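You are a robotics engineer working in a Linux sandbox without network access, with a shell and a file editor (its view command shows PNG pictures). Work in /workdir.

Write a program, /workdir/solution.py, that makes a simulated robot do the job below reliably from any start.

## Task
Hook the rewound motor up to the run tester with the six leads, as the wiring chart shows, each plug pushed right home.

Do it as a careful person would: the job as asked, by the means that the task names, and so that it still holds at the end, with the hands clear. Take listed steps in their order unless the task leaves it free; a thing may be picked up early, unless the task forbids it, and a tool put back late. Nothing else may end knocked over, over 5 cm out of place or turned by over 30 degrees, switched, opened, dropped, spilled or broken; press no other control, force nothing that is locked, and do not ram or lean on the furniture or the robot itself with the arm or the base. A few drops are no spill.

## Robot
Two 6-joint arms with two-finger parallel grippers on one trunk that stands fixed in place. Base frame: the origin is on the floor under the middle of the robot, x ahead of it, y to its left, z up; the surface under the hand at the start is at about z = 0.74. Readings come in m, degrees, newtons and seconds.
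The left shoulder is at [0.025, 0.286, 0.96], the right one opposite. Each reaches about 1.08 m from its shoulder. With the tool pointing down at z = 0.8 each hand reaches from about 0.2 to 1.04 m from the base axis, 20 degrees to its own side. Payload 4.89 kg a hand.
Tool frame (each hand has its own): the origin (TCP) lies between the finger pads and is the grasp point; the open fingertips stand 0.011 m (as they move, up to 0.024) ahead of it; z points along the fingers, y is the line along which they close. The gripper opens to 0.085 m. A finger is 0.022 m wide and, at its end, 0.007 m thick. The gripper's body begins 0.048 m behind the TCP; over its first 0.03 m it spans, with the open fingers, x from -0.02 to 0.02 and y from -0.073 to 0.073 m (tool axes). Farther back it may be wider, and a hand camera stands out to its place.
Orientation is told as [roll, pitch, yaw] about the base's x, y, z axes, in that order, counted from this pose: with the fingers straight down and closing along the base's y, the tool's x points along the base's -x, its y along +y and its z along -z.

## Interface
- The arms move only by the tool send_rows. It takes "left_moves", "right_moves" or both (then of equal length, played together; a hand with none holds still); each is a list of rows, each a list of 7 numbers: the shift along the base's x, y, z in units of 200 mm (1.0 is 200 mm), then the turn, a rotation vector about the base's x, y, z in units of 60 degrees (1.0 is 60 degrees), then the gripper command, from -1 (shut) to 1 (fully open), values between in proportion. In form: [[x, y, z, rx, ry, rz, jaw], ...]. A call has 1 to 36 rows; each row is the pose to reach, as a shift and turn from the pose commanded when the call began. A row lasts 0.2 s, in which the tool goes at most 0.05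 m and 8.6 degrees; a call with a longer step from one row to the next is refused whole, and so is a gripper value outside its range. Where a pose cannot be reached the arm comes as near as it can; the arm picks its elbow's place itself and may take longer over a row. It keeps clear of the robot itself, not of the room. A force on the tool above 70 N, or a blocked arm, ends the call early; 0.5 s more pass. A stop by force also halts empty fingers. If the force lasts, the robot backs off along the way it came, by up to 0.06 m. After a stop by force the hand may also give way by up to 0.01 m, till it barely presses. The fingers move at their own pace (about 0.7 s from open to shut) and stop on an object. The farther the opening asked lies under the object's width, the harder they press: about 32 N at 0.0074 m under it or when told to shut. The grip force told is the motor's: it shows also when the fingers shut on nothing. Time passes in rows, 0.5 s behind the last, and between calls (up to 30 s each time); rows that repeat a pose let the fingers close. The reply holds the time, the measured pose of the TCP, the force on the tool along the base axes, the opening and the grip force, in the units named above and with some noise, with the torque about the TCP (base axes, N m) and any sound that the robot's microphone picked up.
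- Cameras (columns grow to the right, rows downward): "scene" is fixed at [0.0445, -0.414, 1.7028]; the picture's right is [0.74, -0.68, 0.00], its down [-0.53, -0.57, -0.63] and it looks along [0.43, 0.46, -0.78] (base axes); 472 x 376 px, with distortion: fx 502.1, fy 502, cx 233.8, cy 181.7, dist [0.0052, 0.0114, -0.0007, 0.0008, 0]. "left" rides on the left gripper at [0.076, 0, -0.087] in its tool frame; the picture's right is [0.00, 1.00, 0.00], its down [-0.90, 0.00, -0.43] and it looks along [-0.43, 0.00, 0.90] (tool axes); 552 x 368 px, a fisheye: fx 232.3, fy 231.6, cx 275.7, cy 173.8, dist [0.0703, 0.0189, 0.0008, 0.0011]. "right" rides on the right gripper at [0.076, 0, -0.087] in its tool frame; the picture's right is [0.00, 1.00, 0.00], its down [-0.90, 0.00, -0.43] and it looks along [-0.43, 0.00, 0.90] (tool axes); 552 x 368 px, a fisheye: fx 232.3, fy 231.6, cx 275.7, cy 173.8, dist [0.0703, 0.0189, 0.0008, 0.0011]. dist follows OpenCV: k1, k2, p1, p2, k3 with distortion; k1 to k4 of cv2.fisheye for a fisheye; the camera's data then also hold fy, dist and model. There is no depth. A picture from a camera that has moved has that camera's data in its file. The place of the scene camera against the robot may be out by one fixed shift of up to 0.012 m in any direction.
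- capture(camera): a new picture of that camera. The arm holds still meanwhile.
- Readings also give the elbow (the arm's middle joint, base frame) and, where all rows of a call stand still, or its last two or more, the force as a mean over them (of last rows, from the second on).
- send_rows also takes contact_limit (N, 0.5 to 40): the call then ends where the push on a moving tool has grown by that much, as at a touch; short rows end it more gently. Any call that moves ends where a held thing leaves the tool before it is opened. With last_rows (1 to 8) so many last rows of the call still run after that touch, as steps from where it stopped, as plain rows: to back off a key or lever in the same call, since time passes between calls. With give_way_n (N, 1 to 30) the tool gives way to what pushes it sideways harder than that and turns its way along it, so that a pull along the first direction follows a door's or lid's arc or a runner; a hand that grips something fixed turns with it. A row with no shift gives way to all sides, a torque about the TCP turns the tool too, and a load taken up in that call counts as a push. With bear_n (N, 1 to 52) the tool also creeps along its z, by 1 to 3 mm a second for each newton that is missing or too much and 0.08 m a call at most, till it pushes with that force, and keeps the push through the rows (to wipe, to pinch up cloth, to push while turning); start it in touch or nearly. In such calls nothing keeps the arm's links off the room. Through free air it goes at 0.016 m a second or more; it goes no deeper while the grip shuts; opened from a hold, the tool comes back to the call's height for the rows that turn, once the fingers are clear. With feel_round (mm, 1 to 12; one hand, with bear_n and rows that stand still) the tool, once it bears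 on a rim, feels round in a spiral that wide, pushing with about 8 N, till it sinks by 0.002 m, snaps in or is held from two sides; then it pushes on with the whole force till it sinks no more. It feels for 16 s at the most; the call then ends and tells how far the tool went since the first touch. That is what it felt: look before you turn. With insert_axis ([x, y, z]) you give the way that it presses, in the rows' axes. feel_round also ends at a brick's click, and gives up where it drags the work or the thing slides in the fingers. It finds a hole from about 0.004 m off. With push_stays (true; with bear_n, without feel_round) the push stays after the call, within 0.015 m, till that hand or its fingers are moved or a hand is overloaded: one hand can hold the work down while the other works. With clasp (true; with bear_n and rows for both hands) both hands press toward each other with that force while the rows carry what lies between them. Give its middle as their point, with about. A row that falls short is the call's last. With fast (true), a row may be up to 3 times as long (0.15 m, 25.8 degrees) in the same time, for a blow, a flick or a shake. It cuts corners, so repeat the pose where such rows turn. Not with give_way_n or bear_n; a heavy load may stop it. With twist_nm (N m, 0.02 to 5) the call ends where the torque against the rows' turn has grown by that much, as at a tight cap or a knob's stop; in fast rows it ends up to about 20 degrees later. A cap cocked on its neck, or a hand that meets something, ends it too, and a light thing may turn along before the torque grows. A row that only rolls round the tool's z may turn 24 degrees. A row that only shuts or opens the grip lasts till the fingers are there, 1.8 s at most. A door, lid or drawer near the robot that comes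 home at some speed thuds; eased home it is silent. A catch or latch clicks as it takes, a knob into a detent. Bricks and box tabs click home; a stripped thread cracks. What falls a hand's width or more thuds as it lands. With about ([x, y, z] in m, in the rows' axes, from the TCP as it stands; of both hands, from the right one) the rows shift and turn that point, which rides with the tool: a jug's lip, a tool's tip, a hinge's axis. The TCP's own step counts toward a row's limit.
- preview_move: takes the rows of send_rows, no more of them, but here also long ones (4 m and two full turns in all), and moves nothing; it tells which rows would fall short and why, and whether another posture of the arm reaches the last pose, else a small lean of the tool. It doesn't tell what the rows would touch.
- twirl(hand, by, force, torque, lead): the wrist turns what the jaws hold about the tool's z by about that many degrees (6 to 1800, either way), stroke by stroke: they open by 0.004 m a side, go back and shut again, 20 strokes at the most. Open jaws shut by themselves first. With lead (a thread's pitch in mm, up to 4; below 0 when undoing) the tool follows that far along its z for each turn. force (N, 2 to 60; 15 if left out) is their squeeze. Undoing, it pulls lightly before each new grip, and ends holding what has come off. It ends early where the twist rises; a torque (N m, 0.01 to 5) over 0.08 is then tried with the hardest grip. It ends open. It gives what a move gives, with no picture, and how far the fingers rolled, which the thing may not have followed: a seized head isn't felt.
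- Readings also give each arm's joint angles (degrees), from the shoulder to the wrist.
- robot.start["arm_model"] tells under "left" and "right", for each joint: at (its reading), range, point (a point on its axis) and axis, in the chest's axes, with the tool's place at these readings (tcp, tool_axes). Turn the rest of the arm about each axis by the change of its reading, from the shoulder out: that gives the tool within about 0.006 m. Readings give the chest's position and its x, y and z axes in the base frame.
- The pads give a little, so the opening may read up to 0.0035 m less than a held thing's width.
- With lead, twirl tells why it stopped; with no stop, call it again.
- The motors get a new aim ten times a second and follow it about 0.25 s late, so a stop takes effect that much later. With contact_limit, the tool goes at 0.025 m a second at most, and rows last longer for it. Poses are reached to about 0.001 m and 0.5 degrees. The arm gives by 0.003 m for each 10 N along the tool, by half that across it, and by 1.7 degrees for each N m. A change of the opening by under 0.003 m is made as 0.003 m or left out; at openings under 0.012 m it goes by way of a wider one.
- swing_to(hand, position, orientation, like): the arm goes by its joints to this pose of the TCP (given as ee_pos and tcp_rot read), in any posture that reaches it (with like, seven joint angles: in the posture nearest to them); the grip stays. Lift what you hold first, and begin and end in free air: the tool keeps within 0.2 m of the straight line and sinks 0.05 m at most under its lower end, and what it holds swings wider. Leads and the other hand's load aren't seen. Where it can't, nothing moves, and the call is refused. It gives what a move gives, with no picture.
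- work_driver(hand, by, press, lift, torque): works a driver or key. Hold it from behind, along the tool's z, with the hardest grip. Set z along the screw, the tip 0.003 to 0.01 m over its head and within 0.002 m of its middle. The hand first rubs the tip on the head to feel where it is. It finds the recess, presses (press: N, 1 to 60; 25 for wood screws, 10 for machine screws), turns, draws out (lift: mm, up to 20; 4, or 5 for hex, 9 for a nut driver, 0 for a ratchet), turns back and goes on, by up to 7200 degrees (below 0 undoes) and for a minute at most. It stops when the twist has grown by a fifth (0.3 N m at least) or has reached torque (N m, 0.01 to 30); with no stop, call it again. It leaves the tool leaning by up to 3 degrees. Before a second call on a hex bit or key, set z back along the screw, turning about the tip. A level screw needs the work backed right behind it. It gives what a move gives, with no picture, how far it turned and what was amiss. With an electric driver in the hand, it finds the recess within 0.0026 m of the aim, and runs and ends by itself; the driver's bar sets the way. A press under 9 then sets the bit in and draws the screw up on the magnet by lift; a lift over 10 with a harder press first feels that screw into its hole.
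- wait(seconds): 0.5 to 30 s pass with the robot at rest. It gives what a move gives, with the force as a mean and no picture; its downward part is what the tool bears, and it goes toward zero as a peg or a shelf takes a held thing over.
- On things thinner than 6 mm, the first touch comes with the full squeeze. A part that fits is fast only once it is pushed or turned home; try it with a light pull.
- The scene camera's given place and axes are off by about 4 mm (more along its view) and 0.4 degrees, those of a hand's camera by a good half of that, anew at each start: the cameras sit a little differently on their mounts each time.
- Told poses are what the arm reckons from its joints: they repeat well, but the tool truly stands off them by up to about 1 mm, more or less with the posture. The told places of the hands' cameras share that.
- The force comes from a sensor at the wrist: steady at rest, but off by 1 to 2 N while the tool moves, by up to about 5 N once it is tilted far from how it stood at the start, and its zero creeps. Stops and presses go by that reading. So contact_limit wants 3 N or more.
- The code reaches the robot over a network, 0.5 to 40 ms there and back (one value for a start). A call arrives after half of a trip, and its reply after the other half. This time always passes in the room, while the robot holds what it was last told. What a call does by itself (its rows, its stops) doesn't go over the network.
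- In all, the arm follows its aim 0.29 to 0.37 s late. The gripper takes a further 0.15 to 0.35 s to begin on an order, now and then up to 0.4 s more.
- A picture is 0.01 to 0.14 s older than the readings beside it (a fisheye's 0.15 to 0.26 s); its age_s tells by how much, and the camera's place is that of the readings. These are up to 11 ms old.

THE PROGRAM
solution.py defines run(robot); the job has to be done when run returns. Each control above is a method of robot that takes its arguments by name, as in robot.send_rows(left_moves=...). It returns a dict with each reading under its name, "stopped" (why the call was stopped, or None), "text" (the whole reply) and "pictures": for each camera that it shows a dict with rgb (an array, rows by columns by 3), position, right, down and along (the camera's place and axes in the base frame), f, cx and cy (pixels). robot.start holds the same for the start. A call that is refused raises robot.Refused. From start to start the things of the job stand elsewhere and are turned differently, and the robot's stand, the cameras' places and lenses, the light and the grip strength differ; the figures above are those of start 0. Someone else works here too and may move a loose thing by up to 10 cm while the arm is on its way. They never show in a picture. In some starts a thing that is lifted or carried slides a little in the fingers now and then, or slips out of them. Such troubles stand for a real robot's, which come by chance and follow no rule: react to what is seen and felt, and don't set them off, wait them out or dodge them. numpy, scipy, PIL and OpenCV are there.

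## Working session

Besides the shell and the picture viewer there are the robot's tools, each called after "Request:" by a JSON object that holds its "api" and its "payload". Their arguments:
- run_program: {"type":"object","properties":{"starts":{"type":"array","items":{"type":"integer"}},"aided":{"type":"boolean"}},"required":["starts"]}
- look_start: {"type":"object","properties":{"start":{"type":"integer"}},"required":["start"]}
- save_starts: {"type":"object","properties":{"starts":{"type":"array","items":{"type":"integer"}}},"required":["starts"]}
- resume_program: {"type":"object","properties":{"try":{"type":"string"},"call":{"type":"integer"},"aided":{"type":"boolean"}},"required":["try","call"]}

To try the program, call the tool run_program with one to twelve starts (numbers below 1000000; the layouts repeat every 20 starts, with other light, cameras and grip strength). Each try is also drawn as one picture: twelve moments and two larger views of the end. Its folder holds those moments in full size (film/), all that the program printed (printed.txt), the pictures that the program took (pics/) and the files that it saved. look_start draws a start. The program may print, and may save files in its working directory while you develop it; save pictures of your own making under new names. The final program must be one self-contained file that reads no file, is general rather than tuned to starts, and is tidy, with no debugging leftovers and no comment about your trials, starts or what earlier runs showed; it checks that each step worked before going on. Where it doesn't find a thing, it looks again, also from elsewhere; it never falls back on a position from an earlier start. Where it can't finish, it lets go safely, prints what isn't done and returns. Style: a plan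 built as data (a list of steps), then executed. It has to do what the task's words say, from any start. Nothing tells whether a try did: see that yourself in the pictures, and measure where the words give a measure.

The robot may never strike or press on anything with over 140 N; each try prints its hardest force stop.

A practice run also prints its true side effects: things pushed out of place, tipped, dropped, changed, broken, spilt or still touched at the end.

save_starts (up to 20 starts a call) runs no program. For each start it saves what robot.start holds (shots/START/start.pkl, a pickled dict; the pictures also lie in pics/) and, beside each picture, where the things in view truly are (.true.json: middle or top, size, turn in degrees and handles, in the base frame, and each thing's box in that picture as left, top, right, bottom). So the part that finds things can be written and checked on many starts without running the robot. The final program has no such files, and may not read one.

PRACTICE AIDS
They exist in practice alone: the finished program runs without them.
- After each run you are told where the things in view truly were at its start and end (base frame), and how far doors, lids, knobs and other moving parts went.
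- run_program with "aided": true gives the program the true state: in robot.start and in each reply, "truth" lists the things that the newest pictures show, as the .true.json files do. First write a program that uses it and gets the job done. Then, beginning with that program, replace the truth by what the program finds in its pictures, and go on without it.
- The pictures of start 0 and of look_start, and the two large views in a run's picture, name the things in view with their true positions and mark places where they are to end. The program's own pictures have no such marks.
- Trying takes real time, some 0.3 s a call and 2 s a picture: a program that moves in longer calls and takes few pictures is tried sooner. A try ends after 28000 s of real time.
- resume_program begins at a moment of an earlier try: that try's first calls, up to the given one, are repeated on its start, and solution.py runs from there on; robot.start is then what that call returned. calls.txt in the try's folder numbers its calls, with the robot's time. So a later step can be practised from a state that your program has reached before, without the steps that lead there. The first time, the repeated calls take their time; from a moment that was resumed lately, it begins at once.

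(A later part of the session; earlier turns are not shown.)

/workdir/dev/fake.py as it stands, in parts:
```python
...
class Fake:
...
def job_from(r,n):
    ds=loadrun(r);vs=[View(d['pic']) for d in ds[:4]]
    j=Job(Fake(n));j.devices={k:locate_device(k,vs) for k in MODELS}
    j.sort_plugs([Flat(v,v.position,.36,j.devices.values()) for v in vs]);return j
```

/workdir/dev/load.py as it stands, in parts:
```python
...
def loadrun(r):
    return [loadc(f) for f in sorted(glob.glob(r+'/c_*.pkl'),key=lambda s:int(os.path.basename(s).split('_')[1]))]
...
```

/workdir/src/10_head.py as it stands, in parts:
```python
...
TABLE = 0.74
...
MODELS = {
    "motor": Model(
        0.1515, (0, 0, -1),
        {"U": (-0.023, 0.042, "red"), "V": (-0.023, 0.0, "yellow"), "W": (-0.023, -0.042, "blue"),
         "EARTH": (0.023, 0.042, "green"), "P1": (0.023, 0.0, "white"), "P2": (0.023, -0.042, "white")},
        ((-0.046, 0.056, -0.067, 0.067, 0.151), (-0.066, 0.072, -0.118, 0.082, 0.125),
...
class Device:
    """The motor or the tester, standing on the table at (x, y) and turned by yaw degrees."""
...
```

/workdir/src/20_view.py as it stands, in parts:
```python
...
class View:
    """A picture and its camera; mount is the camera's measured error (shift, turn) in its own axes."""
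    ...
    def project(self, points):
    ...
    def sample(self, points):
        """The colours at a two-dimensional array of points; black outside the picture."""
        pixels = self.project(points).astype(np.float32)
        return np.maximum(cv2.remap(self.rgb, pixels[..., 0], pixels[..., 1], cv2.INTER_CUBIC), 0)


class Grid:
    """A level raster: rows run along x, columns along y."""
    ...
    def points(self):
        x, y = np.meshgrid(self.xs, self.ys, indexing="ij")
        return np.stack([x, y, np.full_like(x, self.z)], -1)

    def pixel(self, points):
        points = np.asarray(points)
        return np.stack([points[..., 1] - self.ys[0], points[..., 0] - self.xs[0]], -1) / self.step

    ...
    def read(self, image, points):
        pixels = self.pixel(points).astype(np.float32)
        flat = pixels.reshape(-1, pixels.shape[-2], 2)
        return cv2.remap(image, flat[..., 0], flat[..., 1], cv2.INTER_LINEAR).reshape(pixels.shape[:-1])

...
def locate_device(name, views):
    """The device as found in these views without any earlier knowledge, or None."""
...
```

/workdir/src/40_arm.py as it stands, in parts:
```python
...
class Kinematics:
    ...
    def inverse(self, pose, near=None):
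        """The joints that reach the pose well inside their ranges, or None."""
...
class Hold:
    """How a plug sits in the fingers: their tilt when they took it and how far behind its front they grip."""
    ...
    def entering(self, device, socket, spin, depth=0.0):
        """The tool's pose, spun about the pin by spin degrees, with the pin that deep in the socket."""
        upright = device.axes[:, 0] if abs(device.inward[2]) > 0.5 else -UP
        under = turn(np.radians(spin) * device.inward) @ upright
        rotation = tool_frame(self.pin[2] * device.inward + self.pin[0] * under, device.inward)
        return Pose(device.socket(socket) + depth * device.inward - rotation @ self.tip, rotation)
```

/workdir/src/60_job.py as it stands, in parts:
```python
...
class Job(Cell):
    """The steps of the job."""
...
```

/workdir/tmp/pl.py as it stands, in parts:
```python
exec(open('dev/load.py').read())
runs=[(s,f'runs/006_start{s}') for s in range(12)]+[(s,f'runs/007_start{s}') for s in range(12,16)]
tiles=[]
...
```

```bash
cd /workdir && cat src/60_job.py; cat dev/hooks.py dev/e7.py dev/e8.py dev/res.py dev/build.sh dev/pm.py dev/lg.py dev/load.py dev/fake.py; cat tmp/state.py
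```

```text
# ---------------------------------------------------------------- the job

NARROW = 0.021
# For each device: how the hand may be spun about the pin (best first), and from how far it looks before it enters.
SPINS = {"motor": (50, 65, 35, 80, 20, 95, 5, -10, -25), "tester": (10, 0, 20, -10, 30, -20, 40, -30)}
STANDOFF = {"motor": 0.075, "tester": 0.05}
Grasp = namedtuple("Grasp", "cost hand plug hold skew aside opening")


class Job(Cell):
    """The steps of the job."""

    def __init__(self, robot):
        super().__init__(robot)
        self.loose = {lead: [] for lead in LEADS}

    # ------------------------------------------------------------ looking

    def take_turn(self, hand):
        self.park(self.other(hand))

    def survey(self):
        """Find both devices, measure how the hands' cameras sit, and note where the plugs lie."""
        for hand in self.hands.values():
            hand.set_opening(NARROW)
        views = []
        for x, y in ((0.46, 0.21), (0.62, 0.27), (0.78, 0.21), (0.40, 0.4), (0.62, 0.16)):
            self.travel({hand: Pose(np.array([x, y * side, 1.04]), facing(180, 0))
                         for hand, side in zip(self.hands.values(), (1, -1))})
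            views += [(hand.side, self.look(hand)) for hand in self.hands.values()]
            found = {name: locate_device(name, [view for _, view in views]) for name in MODELS if len(views) > 2}
            if found and all(found.values()):
                break
        else:
            raise Setback("the motor or the tester is not to be seen")
        self.devices = found
        for hand in reversed(list(self.hands.values())):
            self.take_turn(hand)
            views += [(hand.side, view) for view in self.circle_devices(hand)]
        mounts, self.devices = calibrate(self.devices, [
            (side, name, sighting) for side, view in views for name, device in self.devices.items()
            for sighting in find_discs(view, device, 0.009)])
        for side, mount in mounts.items():
            self.hands[side].mount = mount
        log("mounts", mounts, {n: d.pose for n, d in self.devices.items()})
        flats = [Flat(view.remounted(mounts[side]), view.position, 0.36, self.devices.values())
                 for side, view in views[:4]]
        self.sort_plugs(flats)
        log("loose", {k: [(p.centre[:2], round(p.azimuth), round(p.score, 2)) for p in v] for k, v in self.loose.items()})

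    def circle_devices(self, hand):
        """Close views of both devices from several sides."""
        motor, tester = self.devices["motor"], self.devices["tester"]
        panel, face = motor.point(0, 0, motor.model.height), tester.point(-0.06, 0, tester.model.height)
        side = 1 if hand.side == "left" else -1
        stations = [(face, 0.17, tester.pose[2], 40), (face, 0.2, tester.pose[2] + 60 * side, 25),
                    (panel, 0.17, 30 * side, 12), (panel, 0.17, 100 * side, 12), (panel, 0.18, 180, 5)]
        for target, distance, azimuth, tilt in stations:
            pose = viewpoint(target, distance, facing(azimuth, tilt))
            if self.room_at(hand, pose) > 0.02:
                self.travel({hand: pose})
                yield self.look(hand)

    def on_bench(self, plug):
        x, y, _ = plug.centre - self.middle()
        return -0.32 < x < 0.17 and abs(y) < 0.66

    def sort_plugs(self, flats):
        for colour in COLOURS:
            plugs = distinct([plug for flat in flats for plug in flat.plugs(colour) if self.on_bench(plug)], 0.011)
            leads = [lead for lead in LEADS if LEADS[lead].colour == colour]
            plugs = sorted(plugs[:2 * len(leads)], key=lambda plug: plug.centre[1])
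            if len(leads) == 1 or len(plugs) < 2:
                self.loose[leads[0]] = plugs
            else:
                cut = np.argmax(np.diff([plug.centre[1] for plug in plugs])) + 1
                self.loose[leads[0]], self.loose[leads[1]] = plugs[:cut], plugs[cut:]

    def inspect(self, hand, point, azimuth):
        """A flat view of the bench round the point, from straight above it."""
        for change in (0, 30, -30, 60, -60, 100, -100, 140, -140, 180):
            for distance in (0.23, 0.28, 0.34):
                pose = viewpoint(point, distance, facing(azimuth + change, 12))
                if self.room_at(hand, pose, cords=True) > 0.02:
                    self.travel({hand: pose}, height=pose.position[2])
                    return Flat(self.look(hand), point, 0.16, self.devices.values())
        raise Setback("a place on the bench cannot be looked at")

    def note_plugs(self, lead, flat):
        """Bring the lead's known plugs up to date with a view; returns those that it shows."""
        shown = [plug for plug in flat.plugs(LEADS[lead].colour) if self.on_bench(plug) and plug.score > 0.75]
        unseen = [plug for plug in self.loose[lead] if not flat.shows(plug.centre)]
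        self.loose[lead] = distinct(shown + unseen, 0.011)[:2]
        return shown

    def recheck(self, hand, name):
        """Correct a device's place by what the hand sees of it now."""
        view, device = self.look(hand), self.devices[name]
        sightings = find_discs(view, device, 0.009)
        fitted, agreeing = fit_device(device, sightings, 0.5)
        log("recheck", name, len(sightings), agreeing, (fitted.pose - device.pose) * (1000, 1000, 1))
        if agreeing >= 2:
            self.devices[name] = fitted

    # ------------------------------------------------------------ choosing

    def best_spin(self, hand, hold, name, socket):
        """The cost of the best way for this hand to put a plug so held into the socket, and its spin."""
        device, ways = self.devices[name], [(np.inf, None)]
        for rank, spin in enumerate(SPINS[name]):
            if 0.15 * rank > min(ways, key=lambda way: way[0])[0]:
                break
            room = self.room_at(hand, hold.entering(device, socket, spin, PIN), fingers=False)
            if room > 0 and self.room_at(hand, hold.entering(device, socket, spin, -STANDOFF[name])) > 0:
                ways.append((0.15 * rank + 100 * max(0.012 - room, 0), spin))
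        return min(ways, key=lambda way: way[0])

    def best_grasp(self, plugs, name, socket, flat=None):
        """The best way to take one of the plugs for that socket, or None."""
        best = Grasp(np.inf, *[None] * 6)
        for hand in self.hands.values():
            for tilt in (45, 35):
                hold = Hold(tilt, 0.020)
                entry, spin = self.best_spin(hand, hold, name, socket)
                if spin is None:
                    continue
                roll = hand.arm.inverse(hold.entering(self.devices[name], socket, spin))[5]
                for plug in plugs:
                    for skew in (0, 10, -10, 20, -20, 30, -30, 40, -40):
                        cost = entry + (45 - tilt) / 20 + (skew / 25) ** 2
                        pose = hold.lying(plug, skew)
                        joints = hand.arm.inverse(pose) if cost < best.cost else None
                        if joints is None:
                            continue
                        room = min(self.clearance(hand, joints, alone=True),
                                   self.room_at(hand, shifted(pose, 0.06 * UP)))
                        opening = NARROW + 0.0003 * abs(skew)
                        clutter, aside = flat.clutter(plug, hold, skew, opening) if flat else (0, 0)
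                        cost += abs(joints[5] - roll) / 3 + 120 * max(0.014 - room, 0) + 8 * clutter
                        if room > 0.003 and cost < best.cost:
                            best = Grasp(cost, hand, plug, hold, skew, aside, opening)
        return best if best.hand else None

    # ------------------------------------------------------------ handling

    def touch_bench(self, hand, pose):
        """Lower the fingertips to the bench; returns how far above it they met something."""
        self.move(hand, shifted(pose, 0.016 * UP), step=0.02, rest=1)
        self.move(hand, shifted(pose, -0.004 * UP), step=0.003, contact_limit=4)
        return hand.measured.position[2] - pose.position[2]

    def holding(self, hand):
        return 0.0085 < hand.opening < 0.0135

    def pick(self, lead, name, socket):
        """Take a loose plug of the lead; returns the hand that holds it."""
        grasp = self.best_grasp(self.loose[lead], name, socket)
        if not grasp:
            raise Setback("no plug of the lead can be taken")
        self.take_turn(grasp.hand)
        flat = self.inspect(grasp.hand, grasp.plug.centre, grasp.plug.azimuth + grasp.skew)
        grasp = self.best_grasp(self.note_plugs(lead, flat), name, socket, flat)
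        if not grasp:
            raise Setback("the plug is not where it was")
        hand, pose = grasp.hand, grasp.hold.lying(grasp.plug, grasp.skew, grasp.aside)
        log("grasp", hand.side, round(grasp.cost, 2), grasp.plug, grasp.hold.tilt, grasp.skew, grasp.aside,
            flat.clutter(grasp.plug, grasp.hold, grasp.skew, grasp.opening))
        self.take_turn(hand)
        hand.set_opening(grasp.opening)
        self.travel({hand: shifted(pose, 0.06 * UP)}, rest=0)
        height = self.touch_bench(hand, pose)
        log("touch", round(height * 1000, 1))
        if height > 0.004:
            self.move(hand, shifted(pose, 0.06 * UP))
            raise Setback("something is under the fingers")
        self.move(hand, shifted(hand.pose, 0.0008 * UP))
        self.set_fingers(hand, 0)
        if not self.holding(hand):
            self.set_fingers(hand, NARROW)
            self.move(hand, shifted(pose, 0.06 * UP))
            raise Setback("the fingers missed the plug")
        hand.hold = grasp.hold
        self.loose[lead] = [plug for plug in self.loose[lead] if plug is not grasp.plug]
        self.look(hand)
        self.move(hand, shifted(hand.pose, 0.06 * UP), step=0.015)
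        return hand

    def depth(self, hand, name, socket):
        device = self.devices[name]
        tip = hand.measured.position + hand.measured.rotation @ hand.hold.tip
        log("   tip", (tip - device.socket(socket)) @ device.axes * 1000)
        return (tip - device.socket(socket)) @ device.inward

    def push(self, hand, name, socket, depth, force):
        """Push the pin on to that depth with at most that force; tells whether it snapped home."""
        way = (depth - self.depth(hand, name, socket)) * self.devices[name].inward
        return "snap" in self.move(hand, shifted(hand.pose, way), step=0.003, contact_limit=force)["text"]

    def insert(self, hand, name, socket):
        hold = hand.hold
        _, spin = self.best_spin(hand, hold, name, socket)
        self.travel({hand: hold.entering(self.devices[name], socket, spin, -STANDOFF[name])}, height=TABLE + 0.12)
        if not self.holding(hand):
            raise Setback("the plug slipped out")
        self.recheck(hand, name)
        device = self.devices[name]
        self.move(hand, hold.entering(device, socket, spin, -0.006), step=0.015, rest=2)
        self.look(hand)
        home = self.push(hand, name, socket, 0.008, 7)
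        if not home and self.depth(hand, name, socket) < 0.004:
            reply = self.play({hand: [hand.pose] * 2}, bear_n=12, feel_round=5, insert_axis=device.inward.tolist())
            home = "snap" in reply["text"]
        for force in (16, 26):
            if not home and self.depth(hand, name, socket) > 0.004:
                home = self.push(hand, name, socket, PIN + 0.003 + 0.0002 * force, force)
        log("home", home, self.depth(hand, name, socket))
        self.look(hand)
        if not home:
            self.move(hand, hold.entering(device, socket, spin, -0.03), step=0.01)
            raise Setback("the plug did not go home")
        hand.pose = hand.measured
        self.set_fingers(hand, NARROW)
        hand.hold = None
        self.plugged[name, socket] = True
        self.move(hand, shifted(hand.pose, -0.07 * hand.pose.rotation[:, 2]), step=0.02, rest=2)
        self.look(hand)

    def connect(self, lead, name):
        socket = getattr(LEADS[lead], name)
        for attempt in range(2):
            try:
                hand = self.pick(lead, name, socket)
                self.insert(hand, name, socket)
                return
            except Setback as setback:
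                log("SETBACK", lead, name, setback)
                print(lead, name, setback)
                for hand in self.hands.values():
                    if hand.hold:
                        self.set_fingers(hand, NARROW)
                        hand.hold = None

# ---- dev hooks
import time, pickle, sys
_T0=time.time();_LOG=open('log.txt','w');_N=[0,0,0.]
def log(*a):
    _LOG.write(f'[{time.time()-_T0:5.0f}s c{_N[0]} t={_N[2]}] '+' '.join(str(x) for x in a)+'\n');_LOG.flush()
np.set_printoptions(precision=4,suppress=True,linewidth=200)
class Spy:
    def __init__(s,r): s.r=r;s.start=r.start;s.Refused=r.Refused;s.last=r.start
    def __getattr__(s,n):
        f=getattr(s.r,n)
        def g(**k):
            r=f(**k);_N[0]+=1
            if 't' in r:_N[2]=r['t'];s.last=r
            if n=='capture':
                c=k['camera'];p=dict(r['pictures'][c]);log('cap',c)
                p.pop('rgb');pickle.dump(dict(pic=p,last={a:b for a,b in s.last.items() if a!='pictures'},state=_STATE()),open(f'c_{_N[0]:03d}_{c}.pkl','wb'))
            else:
                hs=[h for h in('left','right') if h+'_moves' in k]
                x=' '.join(f"{h[0].upper()}{len(k[h+'_moves'])} p={r[h+'_ee_pos']} r={r[h+'_tcp_rot']} F={r[h+'_ft_force']} o={r[h+'_opening']}" for h in hs if h+'_ee_pos' in r)
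                ex=[l[:160] for l in r['text'].split('\n') if not l.startswith(('left_','right_','chest','t:','left joints','right joints'))]
                log(' ',n[:4],x,{a:b for a,b in k.items() if 'moves' not in a and a!='insert_axis'} or '',ex or '')
            return r
        return g
_CELL=[None]
def _STATE():
    c=_CELL[0]
    if c is None:return None
    return dict(mounts={s:h.mount for s,h in c.hands.items()},devices={n:d.pose for n,d in c.devices.items()},plugged=list(c.plugged),holds={s:(h.hold.tilt,h.hold.back,h.hold.tip) for s,h in c.hands.items() if h.hold},loose={k:[tuple(p) for p in v] for k,v in getattr(c,'loose',{}).items()})
_ci=Cell.__init__
def _init(s,robot,*a,**k): _ci(s,robot,*a,**k);_CELL[0]=s
Cell.__init__=_init
def run(robot):
    j=Job(Spy(robot));j.survey()
    for lead,names in [("red","tm"),("yellow","tm"),("blue","tm"),("green","tm"),("first white","tm"),("second white","mt")]:
        for n in names:
            log('=====',lead,n);j.connect(lead,{'t':'tester','m':'motor'}[n])
        for h in j.hands.values():j.park(h)
        j.robot.capture(camera='scene')
    print(len(j.plugged),'plugged')
def run(robot):
    j=restore(robot);h=j.hands['right'];d=j.devices['tester'];cap=lambda:j.robot.capture(camera='scene')
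    h.hold=Hold(45,.02);h.set_opening(0)
    for z in (.92,1.05,1.2):
        j.move(h,Pose(np.array([.52,-.36,z]),h.pose.rotation),rest=3);cap()
    j.travel({h:Pose(np.array([.52,-.36,1.2]),facing(0,45))},height=1.2,rest=4);cap()
    g=h.hold.entering(d,'L3',10,-.02)
    j.move(h,Pose(np.array([.50,-.30,1.05]),facing(0,45)),rest=3);cap()
    j.move(h,shifted(g,.14*UP),rest=3);cap()
    j.move(h,g,rest=3);cap();j.look(h)
# res.py run call : writes tmp/state.py with restore(robot) -> Job in the state of the last picture up to that call
import sys,glob,pickle,os,numpy as np
r,n=sys.argv[1],int(sys.argv[2])
fs=[f for f in glob.glob(f'/workdir/runs/{r}/c_*.pkl') if int(os.path.basename(f).split('_')[1])<=n]
f=max(fs,key=lambda s:int(os.path.basename(s).split('_')[1]));st=pickle.load(open(f,'rb'))['state']
def L(x):
    if isinstance(x,np.ndarray):return x.tolist()
    if isinstance(x,np.generic):return x.item()
    if isinstance(x,dict):return {k:L(v) for k,v in x.items()}
    if isinstance(x,(list,tuple)):return type(x)(L(v) for v in x)
    return x
open('/workdir/tmp/state.py','w').write(f'''
def restore(robot):
    st={L(st)!r}
    _N[0]={n}
    j=Job(Spy(robot))
    for s,m in st['mounts'].items():j.hands[s].mount=np.array(m)
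    j.devices={{n:Device(n,*p) for n,p in st['devices'].items()}}
    for k in st['plugged']:j.plugged[tuple(k)]=True
    for s,h in st['holds'].items():
        j.hands[s].hold=Hold(h[0],h[1]);j.hands[s].hold.tip=np.array(h[2]);j.hands[s].set_opening(0)
    j.loose={{k:[Plug(p[0],np.array(p[1]),*p[2:]) for p in v] for k,v in st['loose'].items()}}
    return j
''')
print(f)
#!/bin/sh
cd /workdir; cat src/*.py dev/hooks.py "$@" > solution.py; python -m py_compile solution.py && wc -l solution.py
# montage of program pictures: pm.py cols scale [crop=x0,y0,x1,y1] run:n,n,n ...
exec(open('/workdir/dev/load.py').read())
cols=int(sys.argv[1]);sc=float(sys.argv[2]);ims=[];crop=None
for a in sys.argv[3:]:
    if a.startswith('crop='):crop=[int(v) for v in a[5:].split(',')];continue
    r,ns=a.split(':')
    for n in ns.split(','):
        f=glob.glob(f'/workdir/runs/{r}/c_{int(n):03d}_*.pkl')[0];im=loadc(f)['pic']['rgb'][:,:,::-1]
        c=np.zeros((376,552,3),np.uint8);c[:im.shape[0],:im.shape[1]]=im
        if crop:c=c[crop[1]:crop[3],crop[0]:crop[2]]
        c=cv2.resize(c,None,fx=sc,fy=sc,interpolation=cv2.INTER_CUBIC)
        cv2.putText(c,r[4:].replace('start','s')+' c'+n,(5,16),0,.5,(255,0,255),2);ims.append(c)
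while len(ims)%cols: ims.append(ims[0]*0)
cv2.imwrite('/workdir/tmp/m.png',np.vstack([np.hstack(ims[i:i+cols]) for i in range(0,len(ims),cols)]))
# compact log view: lg.py run from to
import sys,re
a,b=int(sys.argv[2]),int(sys.argv[3]);prev=None
for l in open(f'/workdir/runs/{sys.argv[1]}/log.txt'):
    m=re.match(r'\[ *\d+s c(\d+) t=([\d.]+)\] +(.*)',l)
    if not m or not a<=int(m[1])<=b:continue
    x=m[3]
    x=re.sub(r'np\.float\d+\(([^)]*)\)',r'\1',x);x=re.sub(r'; the commanded pose[^"\']*','',x)
    x=x.replace('the force on the tool changed by as much as was asked','LIMIT').replace('stopped in row','row').replace('contact_limit','cl').replace('array','').replace(', ',' ').replace('send ','')
    x=re.sub(r'(\d\.\d{4})\d+',r'\1',x);x=re.sub(r' \((left|right) hand\)','',x)
    if x!=prev:print(m[1],x[:230])
    prev=x
import glob,pickle,time,sys,os,json
for f in sorted(glob.glob('/workdir/src/*.py')):exec(compile(open(f).read(),f,'exec'))
np.set_printoptions(precision=4,suppress=True,linewidth=200)
def png_of(f):
    a,b=os.path.split(f)
    cs=sorted(glob.glob(a+'/c_*.pkl'),key=lambda s:int(os.path.basename(s).split('_')[1]))
    ps=sorted([p for p in glob.glob(a+'/pics/*.png') if not os.path.basename(p).startswith('000')],key=lambda s:int(os.path.basename(s).split('_')[0]))
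    return ps[len(ps)-len(cs)+cs.index(f)]
def loadc(f):
    d=pickle.load(open(f,'rb'))
    if 'rgb' not in d['pic']:
        p=png_of(f)
        assert np.allclose(json.load(open(p[:-4]+'.json'))['position'],d['pic']['position'],atol=2e-4),(f,p)
        d['pic']['rgb']=cv2.imread(p)[:,:,::-1].copy()
    d['side']=f[:-4].split('_')[-1];d['n']=int(os.path.basename(f).split('_')[1])
    return d
def loadrun(r):
    return [loadc(f) for f in sorted(glob.glob(r+'/c_*.pkl'),key=lambda s:int(os.path.basename(s).split('_')[1]))]
def truth(s):
    return json.load(open(f'/workdir/shots/{s%20}/pics/000_scene.true.json'))['things']
# offline stand-in: kinematics only, for planning tests
exec(open('/workdir/dev/load.py').read())
def log(*a):print(*a)
class Fake:
    def __init__(s,n): s.start=pickle.load(open(f'/workdir/shots/{n%20}/start.pkl','rb'))
def job_from(r,n):
    ds=loadrun(r);vs=[View(d['pic']) for d in ds[:4]]
    j=Job(Fake(n));j.devices={k:locate_device(k,vs) for k in MODELS}
    j.sort_plugs([Flat(v,v.position,.36,j.devices.values()) for v in vs]);return j

def restore(robot):
    st={'mounts': {'left': [0.002513616786156448, -0.00010546602814570543, -0.0016467110457432533, -0.003210977641549433, -0.0006061116480574187, -0.002187001911024455], 'right': [0.000646693876008464, 0.0004033448570026362, 0.0007384654146142387, 0.002459392629473169, 0.0027048403482933655, 0.0004616418985064328]}, 'devices': {'motor': [0.5694579835301142, 0.13035625858468575, -17.883850020909115], 'tester': [0.5474201369071415, -0.14727541469766703, -4.134190217064223]}, 'plugged': [('tester', 'L1'), ('motor', 'U'), ('tester', 'L2'), ('motor', 'V')], 'holds': {'right': (45, 0.02, [0.018203510063004417, 0.0, 0.045208178182427006])}, 'loose': {'red': [], 'yellow': [], 'blue': [('blue', [0.4489500000000001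, -0.3491999999999999, 0.746], -169.5, 0.9702649562405219)], 'green': [('green', [0.40675000000000006, 0.02030000000000004, 0.746], -89.25, 0.9682775072257831), ('green', [0.36775, 0.02955000000000005, 0.746], -89.25, 0.9665900862331726)], 'first white': [('white', [0.3295, -0.1044499999999999, 0.746], 108.0, 0.9547126623019297), ('white', [0.36725, -0.09169999999999989, 0.746], 108.0, 0.9519696253428654)], 'second white': [('white', [0.4899, 0.36715, 0.746], -176.25, 0.9695508555693639), ('white', [0.48740000000000006, 0.40715, 0.746], -176.25, 0.9676828541088395)]}}
    _N[0]=121
    j=Job(Spy(robot))
    for s,m in st['mounts'].items():j.hands[s].mount=np.array(m)
    j.devices={n:Device(n,*p) for n,p in st['devices'].items()}
    for k in st['plugged']:j.plugged[tuple(k)]=True
    for s,h in st['holds'].items():
        j.hands[s].hold=Hold(h[0],h[1]);j.hands[s].hold.tip=np.array(h[2]);j.hands[s].set_opening(0)
    j.loose={k:[Plug(p[0],np.array(p[1]),*p[2:]) for p in v] for k,v in st['loose'].items()}
    return j
```

Request:
{"api": "resume_program", "payload": {"try": "008_start7", "call": 121}}

```text
start 7: the program ran to its end; ended at 219 s after 15 calls; force stops 0; side effects: test lead3 a is still touched; picture: runs/012_start7/film.png
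truly, at the start (base frame, m): red lead middle [0.421, -0.33, 0.742]; red plug middle [0.437, -0.189, 0.746], turned -178.0 degrees; red plug middle [0.477, -0.187, 0.746], turned 4.0 degrees; yellow lead middle [0.343, 0.251, 0.742]; yellow plug middle [0.346, 0.103, 0.746], turned -7.0 degrees; yellow plug middle [0.305, 0.102, 0.746], turned -92.0 degrees; blue lead middle [0.596, -0.341, 0.742]; blue plug middle [0.452, -0.388, 0.746], turned -80.0 degrees; blue plug middle [0.445, -0.348, 0.746], turned 101.0 degrees; green lead middle [0.392, 0.171, 0.742]; green plug middle [0.407, 0.017, 0.746], turned 1.0 degrees; green plug middle [0.368, 0.027, 0.746], turned 1.0 degrees; white lead middle [0.365, -0.242, 0.742]; white plug middle [0.329, -0.1, 0.746], turned -162.0 degrees; white plug middle [0.367, -0.088, 0.746], turned 19.0 degrees; white lead middle [0.633, 0.397, 0.742]
truly, at the end (base frame, m): red lead middle [0.494, 0.101, 0.817]; red plug middle [0.543, -0.055, 0.792], turned 85.0 degrees; red plug middle [0.56, 0.178, 0.902], turned -76.0 degrees; yellow lead middle [0.476, 0.051, 0.823]; yellow plug middle [0.547, 0.138, 0.902], turned -35.0 degrees; yellow plug middle [0.542, -0.091, 0.792], turned 85.0 degrees; blue lead middle [0.443, -0.377, 0.885]; blue plug middle [0.522, -0.31, 1.053], turned -96.0 degrees; blue plug middle [0.447, -0.362, 0.746], turned 45.0 degrees; green lead middle [0.395, 0.171, 0.742]; green plug middle [0.407, 0.017, 0.746], turned 1.0 degrees; green plug middle [0.374, 0.027, 0.746], turned 174.0 degrees; white lead middle [0.364, -0.242, 0.742]; white plug middle [0.329, -0.1, 0.746], turned -162.0 degrees; white plug middle [0.367, -0.088, 0.746], turned 18.0 degrees; white lead middle [0.633, 0.397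, 0.742]
```

```bash
cd /workdir && python dev/lg.py 012_start7 0 400; ls runs/012_start7
```

```text
122 R8 p=[0.5194 -0.3599 0.9193] r=[0.0 45.6 10.9] F=[1.7 1.2 2.7] o=0.012  
123 cap scene
124 R7 p=[0.52 -0.3601 1.0495] r=[0.0 45.6 10.9] F=[1.9 1.5 2.8] o=0.012  
125 cap scene
126 R7 p=[0.5195 -0.3605 1.1997] r=[0.0 45.6 10.9] F=[2.1 1.0 3.1] o=0.012  
127 cap scene
128 R31 p=[0.5195 -0.3602 1.2] r=[0.0 45.0 179.8] F=[-2.3 0.7 -4.6] o=0.012  
129 cap scene
130 R8 p=[0.5035 -0.3141 1.0799] r=[0.1 45.0 -179.7] F=[-2.0 1.0 -4.4] o=0.012  ['right hand out of reach approached as far as the arm can: row 5 (row 5: joint 6 at its end (1 is at the shoulder); short by 0.033 m and 1.0 degrees)']
131 cap scene
132 R9 p=[0.5032 -0.3125 1.0777] r=[0.1 45.0 -179.3] F=[-2.6 0.7 -4.6] o=0.012  ['right hand out of reach approached as far as the arm can: row 1 (row 1: joint 6 at its end (1 is at the shoulder); short by 0.035 m and 2.0 degrees)']
133 cap scene
134 R12 p=[0.5022 -0.3103 1.0724] r=[0.1 45.0 -179.2] F=[-1.7 0.6 -3.9] o=0.012  ['right hand out of reach approached as far as the arm can: row 1 (row 1: joint 6 at its end (1 is at the shoulder); short by 0.031 m and 1.0 degrees)']
135 cap scene
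136 cap right
c_123_scene.pkl
c_125_scene.pkl
c_127_scene.pkl
c_129_scene.pkl
c_131_scene.pkl
c_133_scene.pkl
c_135_scene.pkl
c_136_right.pkl
calls.txt
film
film.png
log.txt
pics
printed.txt
solution.py
```

```bash
cd /workdir && python dev/pm.py 3 1.1 012_start7:123,125,127,129,131,136
```

```text
(no output)
```

View /workdir/tmp/m.png

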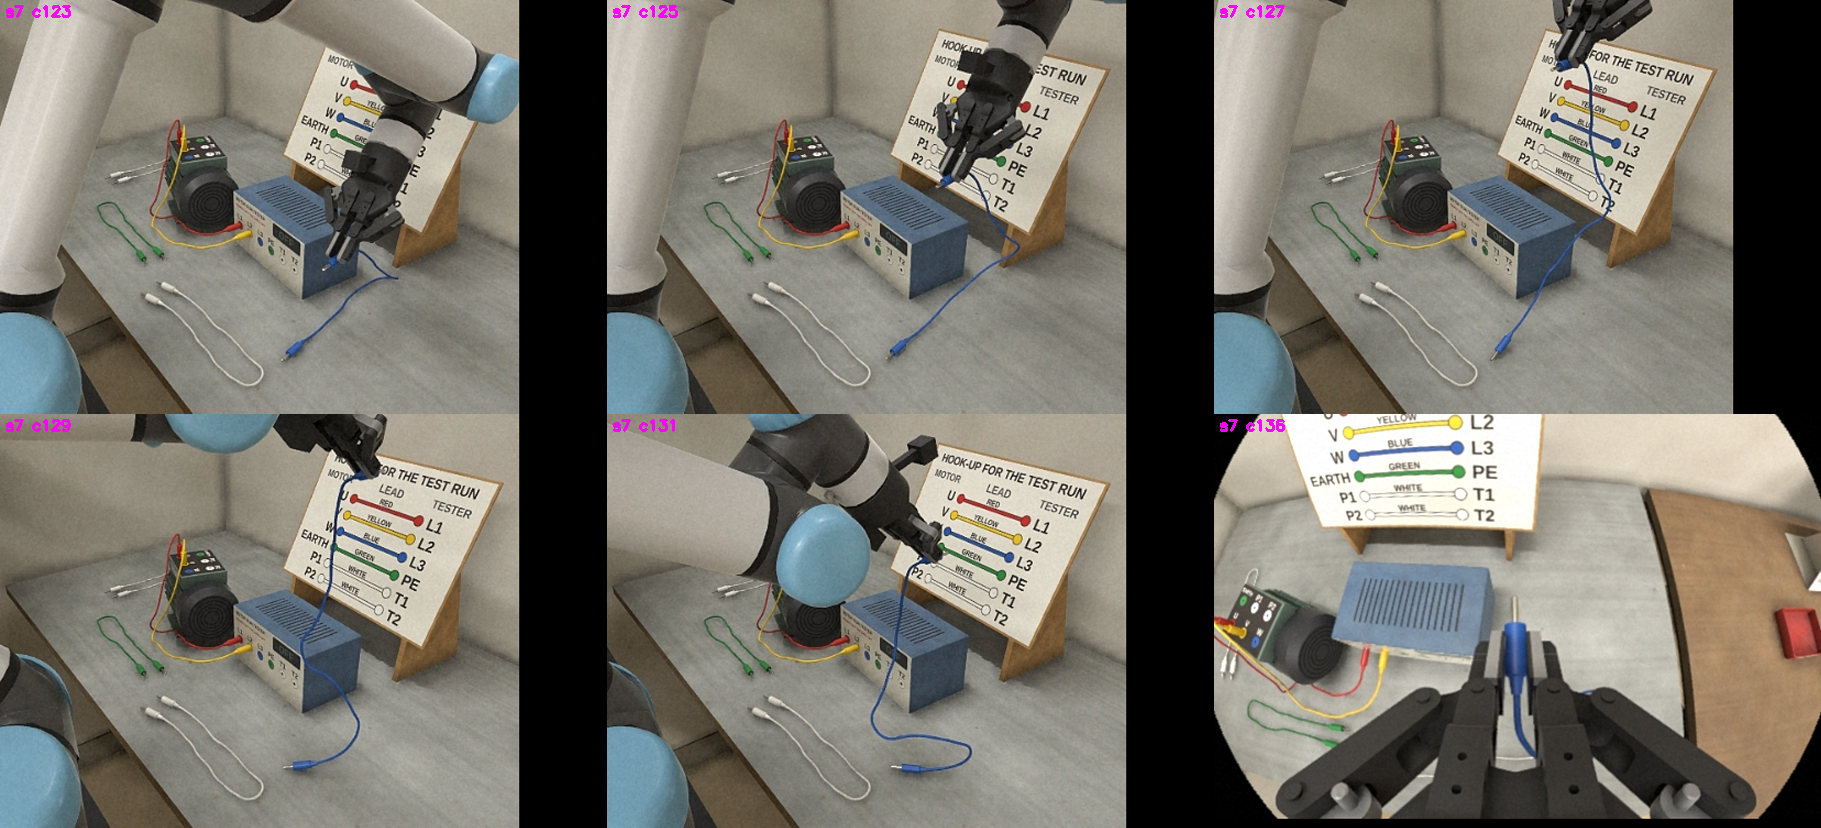

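View /workdir/runs/012_start7/film.png

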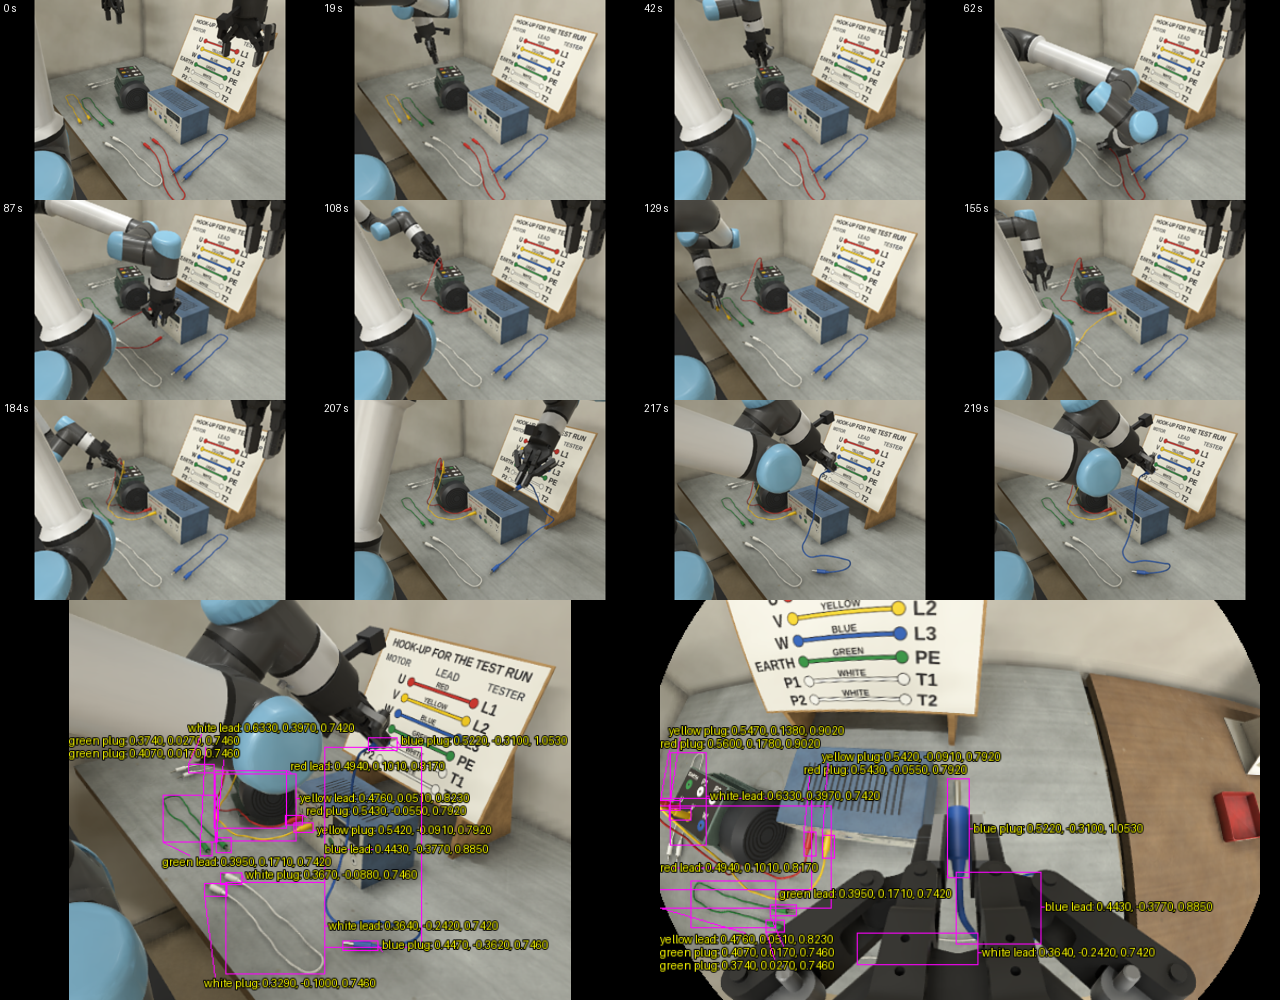

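```bash
cd /workdir
cat > tmp/mos.py <<'E'
exec(open('/workdir/dev/load.py').read())
ims=[]
for s in range(16):
    r=f'runs/006_start{s}' if s<12 else f'runs/007_start{s}'
    ds=loadrun(r);vs=[View(d['pic']) for d in ds[:4]]
    dv={k:locate_device(k,vs) for k in MODELS}
    mid=np.mean([d.origin for d in dv.values()],0)
    g=Grid((mid[0]-.36,mid[0]+.3),(mid[1]-.76,mid[1]+.74),TABLE,.0033);P=g.points()
    out=np.zeros(g.shape+(3,),np.float32);bw=np.zeros(g.shape)
    for v in vs:
        px=v.project(P)-(v.picture['cx'],v.picture['cy']);c,rw=px[...,0],px[...,1]
        ok=(rw>3-v.picture['cy'])&(rw<14+.6*np.maximum(np.abs(c)-50,0))&(np.hypot(c,rw)<272)&(rw<185)
        w=ok/np.linalg.norm(P-v.position,axis=-1);m=w>bw;out[m]=v.sample(P)[m];bw[m]=w[m]
    im=np.clip(out,0,255).astype(np.uint8)[:,:,::-1].copy()
    for y in (-.6,-.5,0,.6):
        c=int(g.pixel(mid+[0,y,0])[0]);cv2.line(im,(c,0),(c,g.shape[0]),(255,0,255),1)
    rw=int(g.pixel(mid+[-.25,0,0])[1]);cv2.line(im,(0,rw),(g.shape[1],rw),(255,0,255),1)
    im=im[::-1,::-1][:200,:454].copy();cv2.putText(im,str(s),(5,16),0,.6,(0,255,255),2);ims.append(im)
    print(s,mid[:2],dv['motor'].pose-np.r_[mid[:2],0],dv['tester'].pose-np.r_[mid[:2],0])
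cv2.imwrite('tmp/m.png',np.vstack([np.hstack(ims[i:i+4]) for i in range(0,16,4)]))
E
python tmp/mos.py; head -c 1500 runs/012_start7/log.txt | cut -c1-60; grep -E "=====|mounts" runs/008_start1/log.txt | cut -c1-60; tail -1 runs/008_start1/log.txt | cut -c1-60
```

```text
0 [0.5321 0.0504] [ 0.0129  0.1372 -5.0635] [-0.0129 -0.1372 12.8993]
1 [ 0.6869 -0.0157] [ 0.0251  0.1297 12.9649] [-0.0251 -0.1297  2.6733]
2 [ 0.6241 -0.0512] [ 0.0226  0.1382 -2.7873] [-0.0226 -0.1382 12.4637]
3 [ 0.6562 -0.004 ] [ 0.0232  0.1297 -6.1469] [-0.0232 -0.1297 -5.1089]
4 [0.6467 0.0903] [ 0.0447  0.1265 12.1182] [-0.0447 -0.1265 -4.9163]
5 [ 0.6038 -0.0488] [ 0.0111  0.1289 -8.3186] [-0.0111 -0.1289 -1.7738]
6 [ 0.6597 -0.0523] [0.0231 0.1321 1.7523] [-0.0231 -0.1321 -4.4383]
7 [ 0.558  -0.0094] [  0.0103   0.1387 -17.5661] [-0.0103 -0.1387 -3.9145]
8 [0.6168 0.0309] [0.0139 0.1241 4.6473] [-0.0139 -0.1241 -1.5036]
9 [0.5274 0.0468] [0.0228 0.1283 7.375 ] [-0.0228 -0.1283  2.536 ]
10 [0.746  0.0339] [ 0.01    0.1271 -3.7493] [-0.01   -0.1271  2.1734]
11 [0.6852 0.0826] [ 0.0568  0.1282 -2.2074] [-0.0568 -0.1282  1.8214]
12 [0.6557 0.0904] [0.0175 0.1374 2.6785] [-0.0175 -0.1374 -7.7162]
13 [0.5539 0.0363] [0.0173 0.1227 1.1714] [-0.0173 -0.1227 -7.9859]
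14 [ 0.5333 -0.0008] [0.0325 0.134  9.5472] [-0.0325 -0.134  10.3601]
15 [ 0.656  -0.0161] [0.0127 0.13   1.017 ] [-0.0127 -0.13    2.1053]
[  298s c122 t=204.7]   send R8 p=[0.5194, -0.3599, 0.9193] 
[  298s c123 t=204.7] cap scene
[  304s c124 t=206.7]   send R7 p=[0.52, -0.3601, 1.0495] r=
[  304s c125 t=206.7] cap scene
[  309s c126 t=208.8]   send R7 p=[0.5195, -0.3605, 1.1997] 
[  309s c127 t=208.8] cap scene
[  325s c128 t=215.6]   send R31 p=[0.5195, -0.3602, 1.2] r=
[  325s c129 t=215.6] cap scene
[  330s c130 t=217.3]   send R8 p=[0.5035, -0.3141, 1.0799] 
[  330s c131 t=217.3] cap scene
[  332s c132 t=218.1]   send R9 p=[0.5032, -0.3125, 1.0777] 
[  333s c133 t=218.1] cap scene
[  335s c134 t=219.0]   send R12 p=[0.5022, -0.3103, 1.0724]
[  335s c135 t=219.0] cap scene
[  336s c136 t=219.0] cap right
[   46s c24 t=42.8] mounts {'left': array([-0.0006, -0.0003,
[   54s c24 t=42.8] ===== red t
[  146s c52 t=95.6] ===== red m
[  173s c66 t=118.4] ===== yellow t
[  259s c86 t=157.7] ===== yellow m
[  267s c90 t=166.5] ===== blue t
[  402s c130 t=232.2] ===== blue m
[  406s c132 t=237.7] ===== green t
[  549s c172 t=302.7] ===== green m
[  552s c174 t=308.1] ===== first white t
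[  728s c200 t=350.6] ===== first white m
[  956s c222 t=393.2] ===== second white m
[ 1005s c241 t=420.5] ===== second white t
[ 1153s c261 t=457.2] cap scene
```

View /workdir/tmp/m.png

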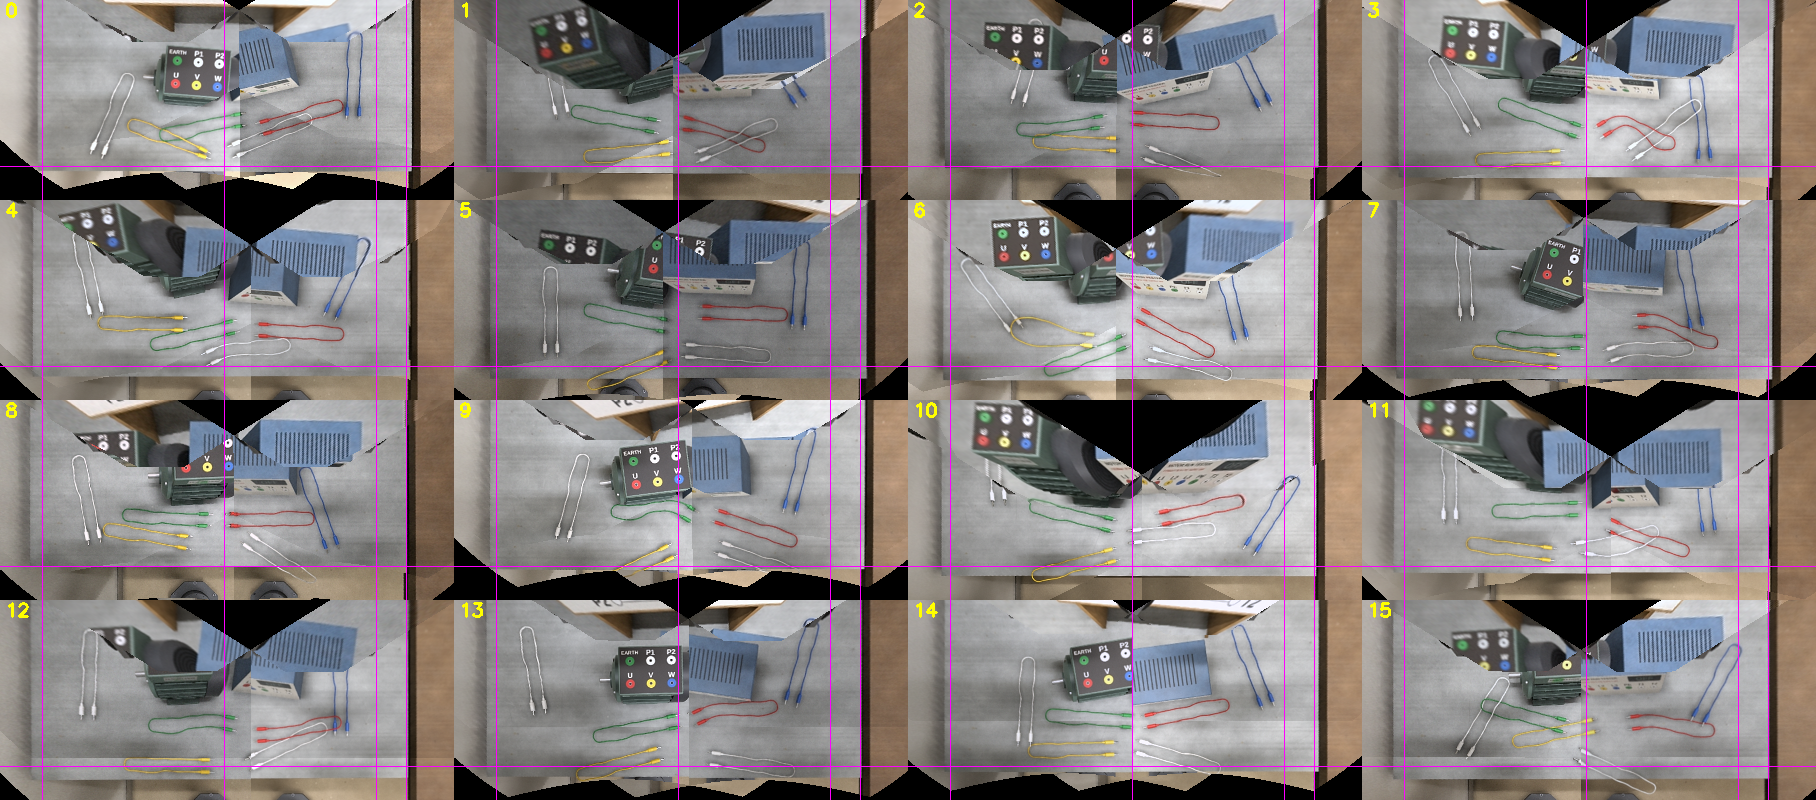

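```bash
cd /workdir && cat > tmp/t2.py <<'E'
exec(open('/workdir/dev/fake.py').read())
import os
if not os.path.exists('tmp/lay.pkl'):
    L={}
    for s in range(16):
        j=job_from(f'runs/006_start{s}' if s<12 else f'runs/007_start{s}',s)
        L[s]=({n:d.pose for n,d in j.devices.items()},{k:[tuple(p) for p in v] for k,v in j.loose.items()})
    pickle.dump(L,open('tmp/lay.pkl','wb'))
L=pickle.load(open('tmp/lay.pkl','rb'))
st=Fake(0).start
for sd in('left','right'):
    m=st['arm_model'][sd];print(sd,m['at'],m['range']);print(np.array(m['point']),np.array(m['axis']))
for s in L:
    j=Job(Fake(s));j.devices={n:Device(n,*p) for n,p in L[s][0].items()};t=j.devices['tester'];h=Hold(45,.02)
    out=[]
    for sd in('left','right'):
        for so in t.model.sockets:
            q=j.hands[sd].arm.inverse(h.entering(t,so,0,0))
            out.append('   -' if q is None else '%4.0f'%np.degrees(q[5]))
        out.append('|')
    print(s,'%.2f %.2f %3.0f'%tuple(t.pose),*out)
E
python tmp/t2.py
```

```text
left [14.6, 6.02, 0.0, 95.37, 101.41, 89.98, 14.6] [[-170.0, 170.0], [-95.0, 112.0], [0.0, 0.0], [2.0, 164.0], [-66.0, 273.0], [-170.0, 170.0], [-175.0, 175.0]]
[[0.06   0.42   0.    ]
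 [0.0252 0.2865 0.    ]
 [0.0252 0.2865 0.    ]
 [0.1014 0.402  0.4227]
 [0.4733 0.3051 0.3452]
 [0.4413 0.1822 0.3452]
 [0.538  0.157  0.2452]] [[ 0.      0.     -1.    ]
 [ 0.252   0.9677  0.    ]
 [ 0.      0.      0.    ]
 [ 0.252   0.9677  0.    ]
 [-0.252  -0.9677  0.    ]
 [ 0.9677 -0.252   0.0002]
 [-0.0001  0.0004  1.    ]]
right [-2.34, -1.28, 0.0, 103.27, 101.97, 90.02, -2.39] [[-170.0, 170.0], [-95.0, 112.0], [0.0, 0.0], [2.0, 164.0], [-66.0, 273.0], [-170.0, 170.0], [-175.0, 175.0]]
[[ 0.06   -0.42    0.    ]
 [ 0.0656 -0.2821  0.    ]
 [ 0.0656 -0.2821  0.    ]
 [ 0.0508 -0.4126  0.4249]
 [ 0.434  -0.4283  0.3434]
 [ 0.4391 -0.3014  0.3434]
 [ 0.539  -0.3055  0.2434]] [[ 0.      0.      1.    ]
 [ 0.0408  0.9992  0.    ]
 [ 0.      0.      0.    ]
 [ 0.0408  0.9992  0.    ]
 [-0.0408 -0.9992  0.    ]
 [-0.9992  0.0408  0.0005]
 [-0.0005 -0.0003 -1.    ]]
0 0.52 -0.09  13 -127 -125 -123 -121 -120 -118 | -160 -163 -167 -171    -    - |
1 0.66 -0.15   3 -148 -145 -143 -141 -139 -138 | -162 -164 -168 -171    -    - |
2 0.60 -0.19  12 -127 -125 -124 -122 -121 -120 |    -    -    -    -  171  166 |
3 0.63 -0.13  -5 -156 -154 -151 -149 -147 -145 | -151 -154 -157 -160 -164 -167 |
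4 0.60 -0.04  -5 -162 -159 -156 -153 -151 -148 | -142 -145 -147 -150 -153 -156 |
5 0.59 -0.18  -2 -147 -145 -142 -140 -138 -137 | -156 -160 -163 -167 -171    - |
6 0.64 -0.18  -4 -152 -150 -148 -146 -144 -142 | -156 -159 -163 -166 -170    - |
7 0.55 -0.15  -4 -149 -146 -144 -141 -139 -137 | -149 -152 -155 -159 -164 -168 |
8 0.60 -0.09  -2 -153 -150 -148 -146 -143 -141 | -150 -153 -156 -159 -163 -166 |
9 0.50 -0.08   3 -142 -139 -136 -134 -132 -130 | -147 -150 -153 -157 -161 -166 |
10 0.74 -0.09   2 -155 -153 -151 -149 -147 -145 | -160 -163 -165 -168 -171    - |
11 0.63 -0.05   2 -154 -151 -149 -146 -144 -142 | -152 -154 -157 -160 -163 -166 |
12 0.64 -0.05  -8 -166 -163 -160 -157 -155 -153 | -142 -144 -147 -150 -152 -155 |
13 0.54 -0.09  -8 -158 -155 -152 -149 -146 -144 | -138 -140 -143 -147 -150 -154 |
14 0.50 -0.13  10 -125 -123 -122 -120 -119 -117 | -160 -164 -168    -    -    - |
15 0.64 -0.15   2 -147 -145 -143 -141 -139 -137 | -160 -163 -166 -170    -    - |
```

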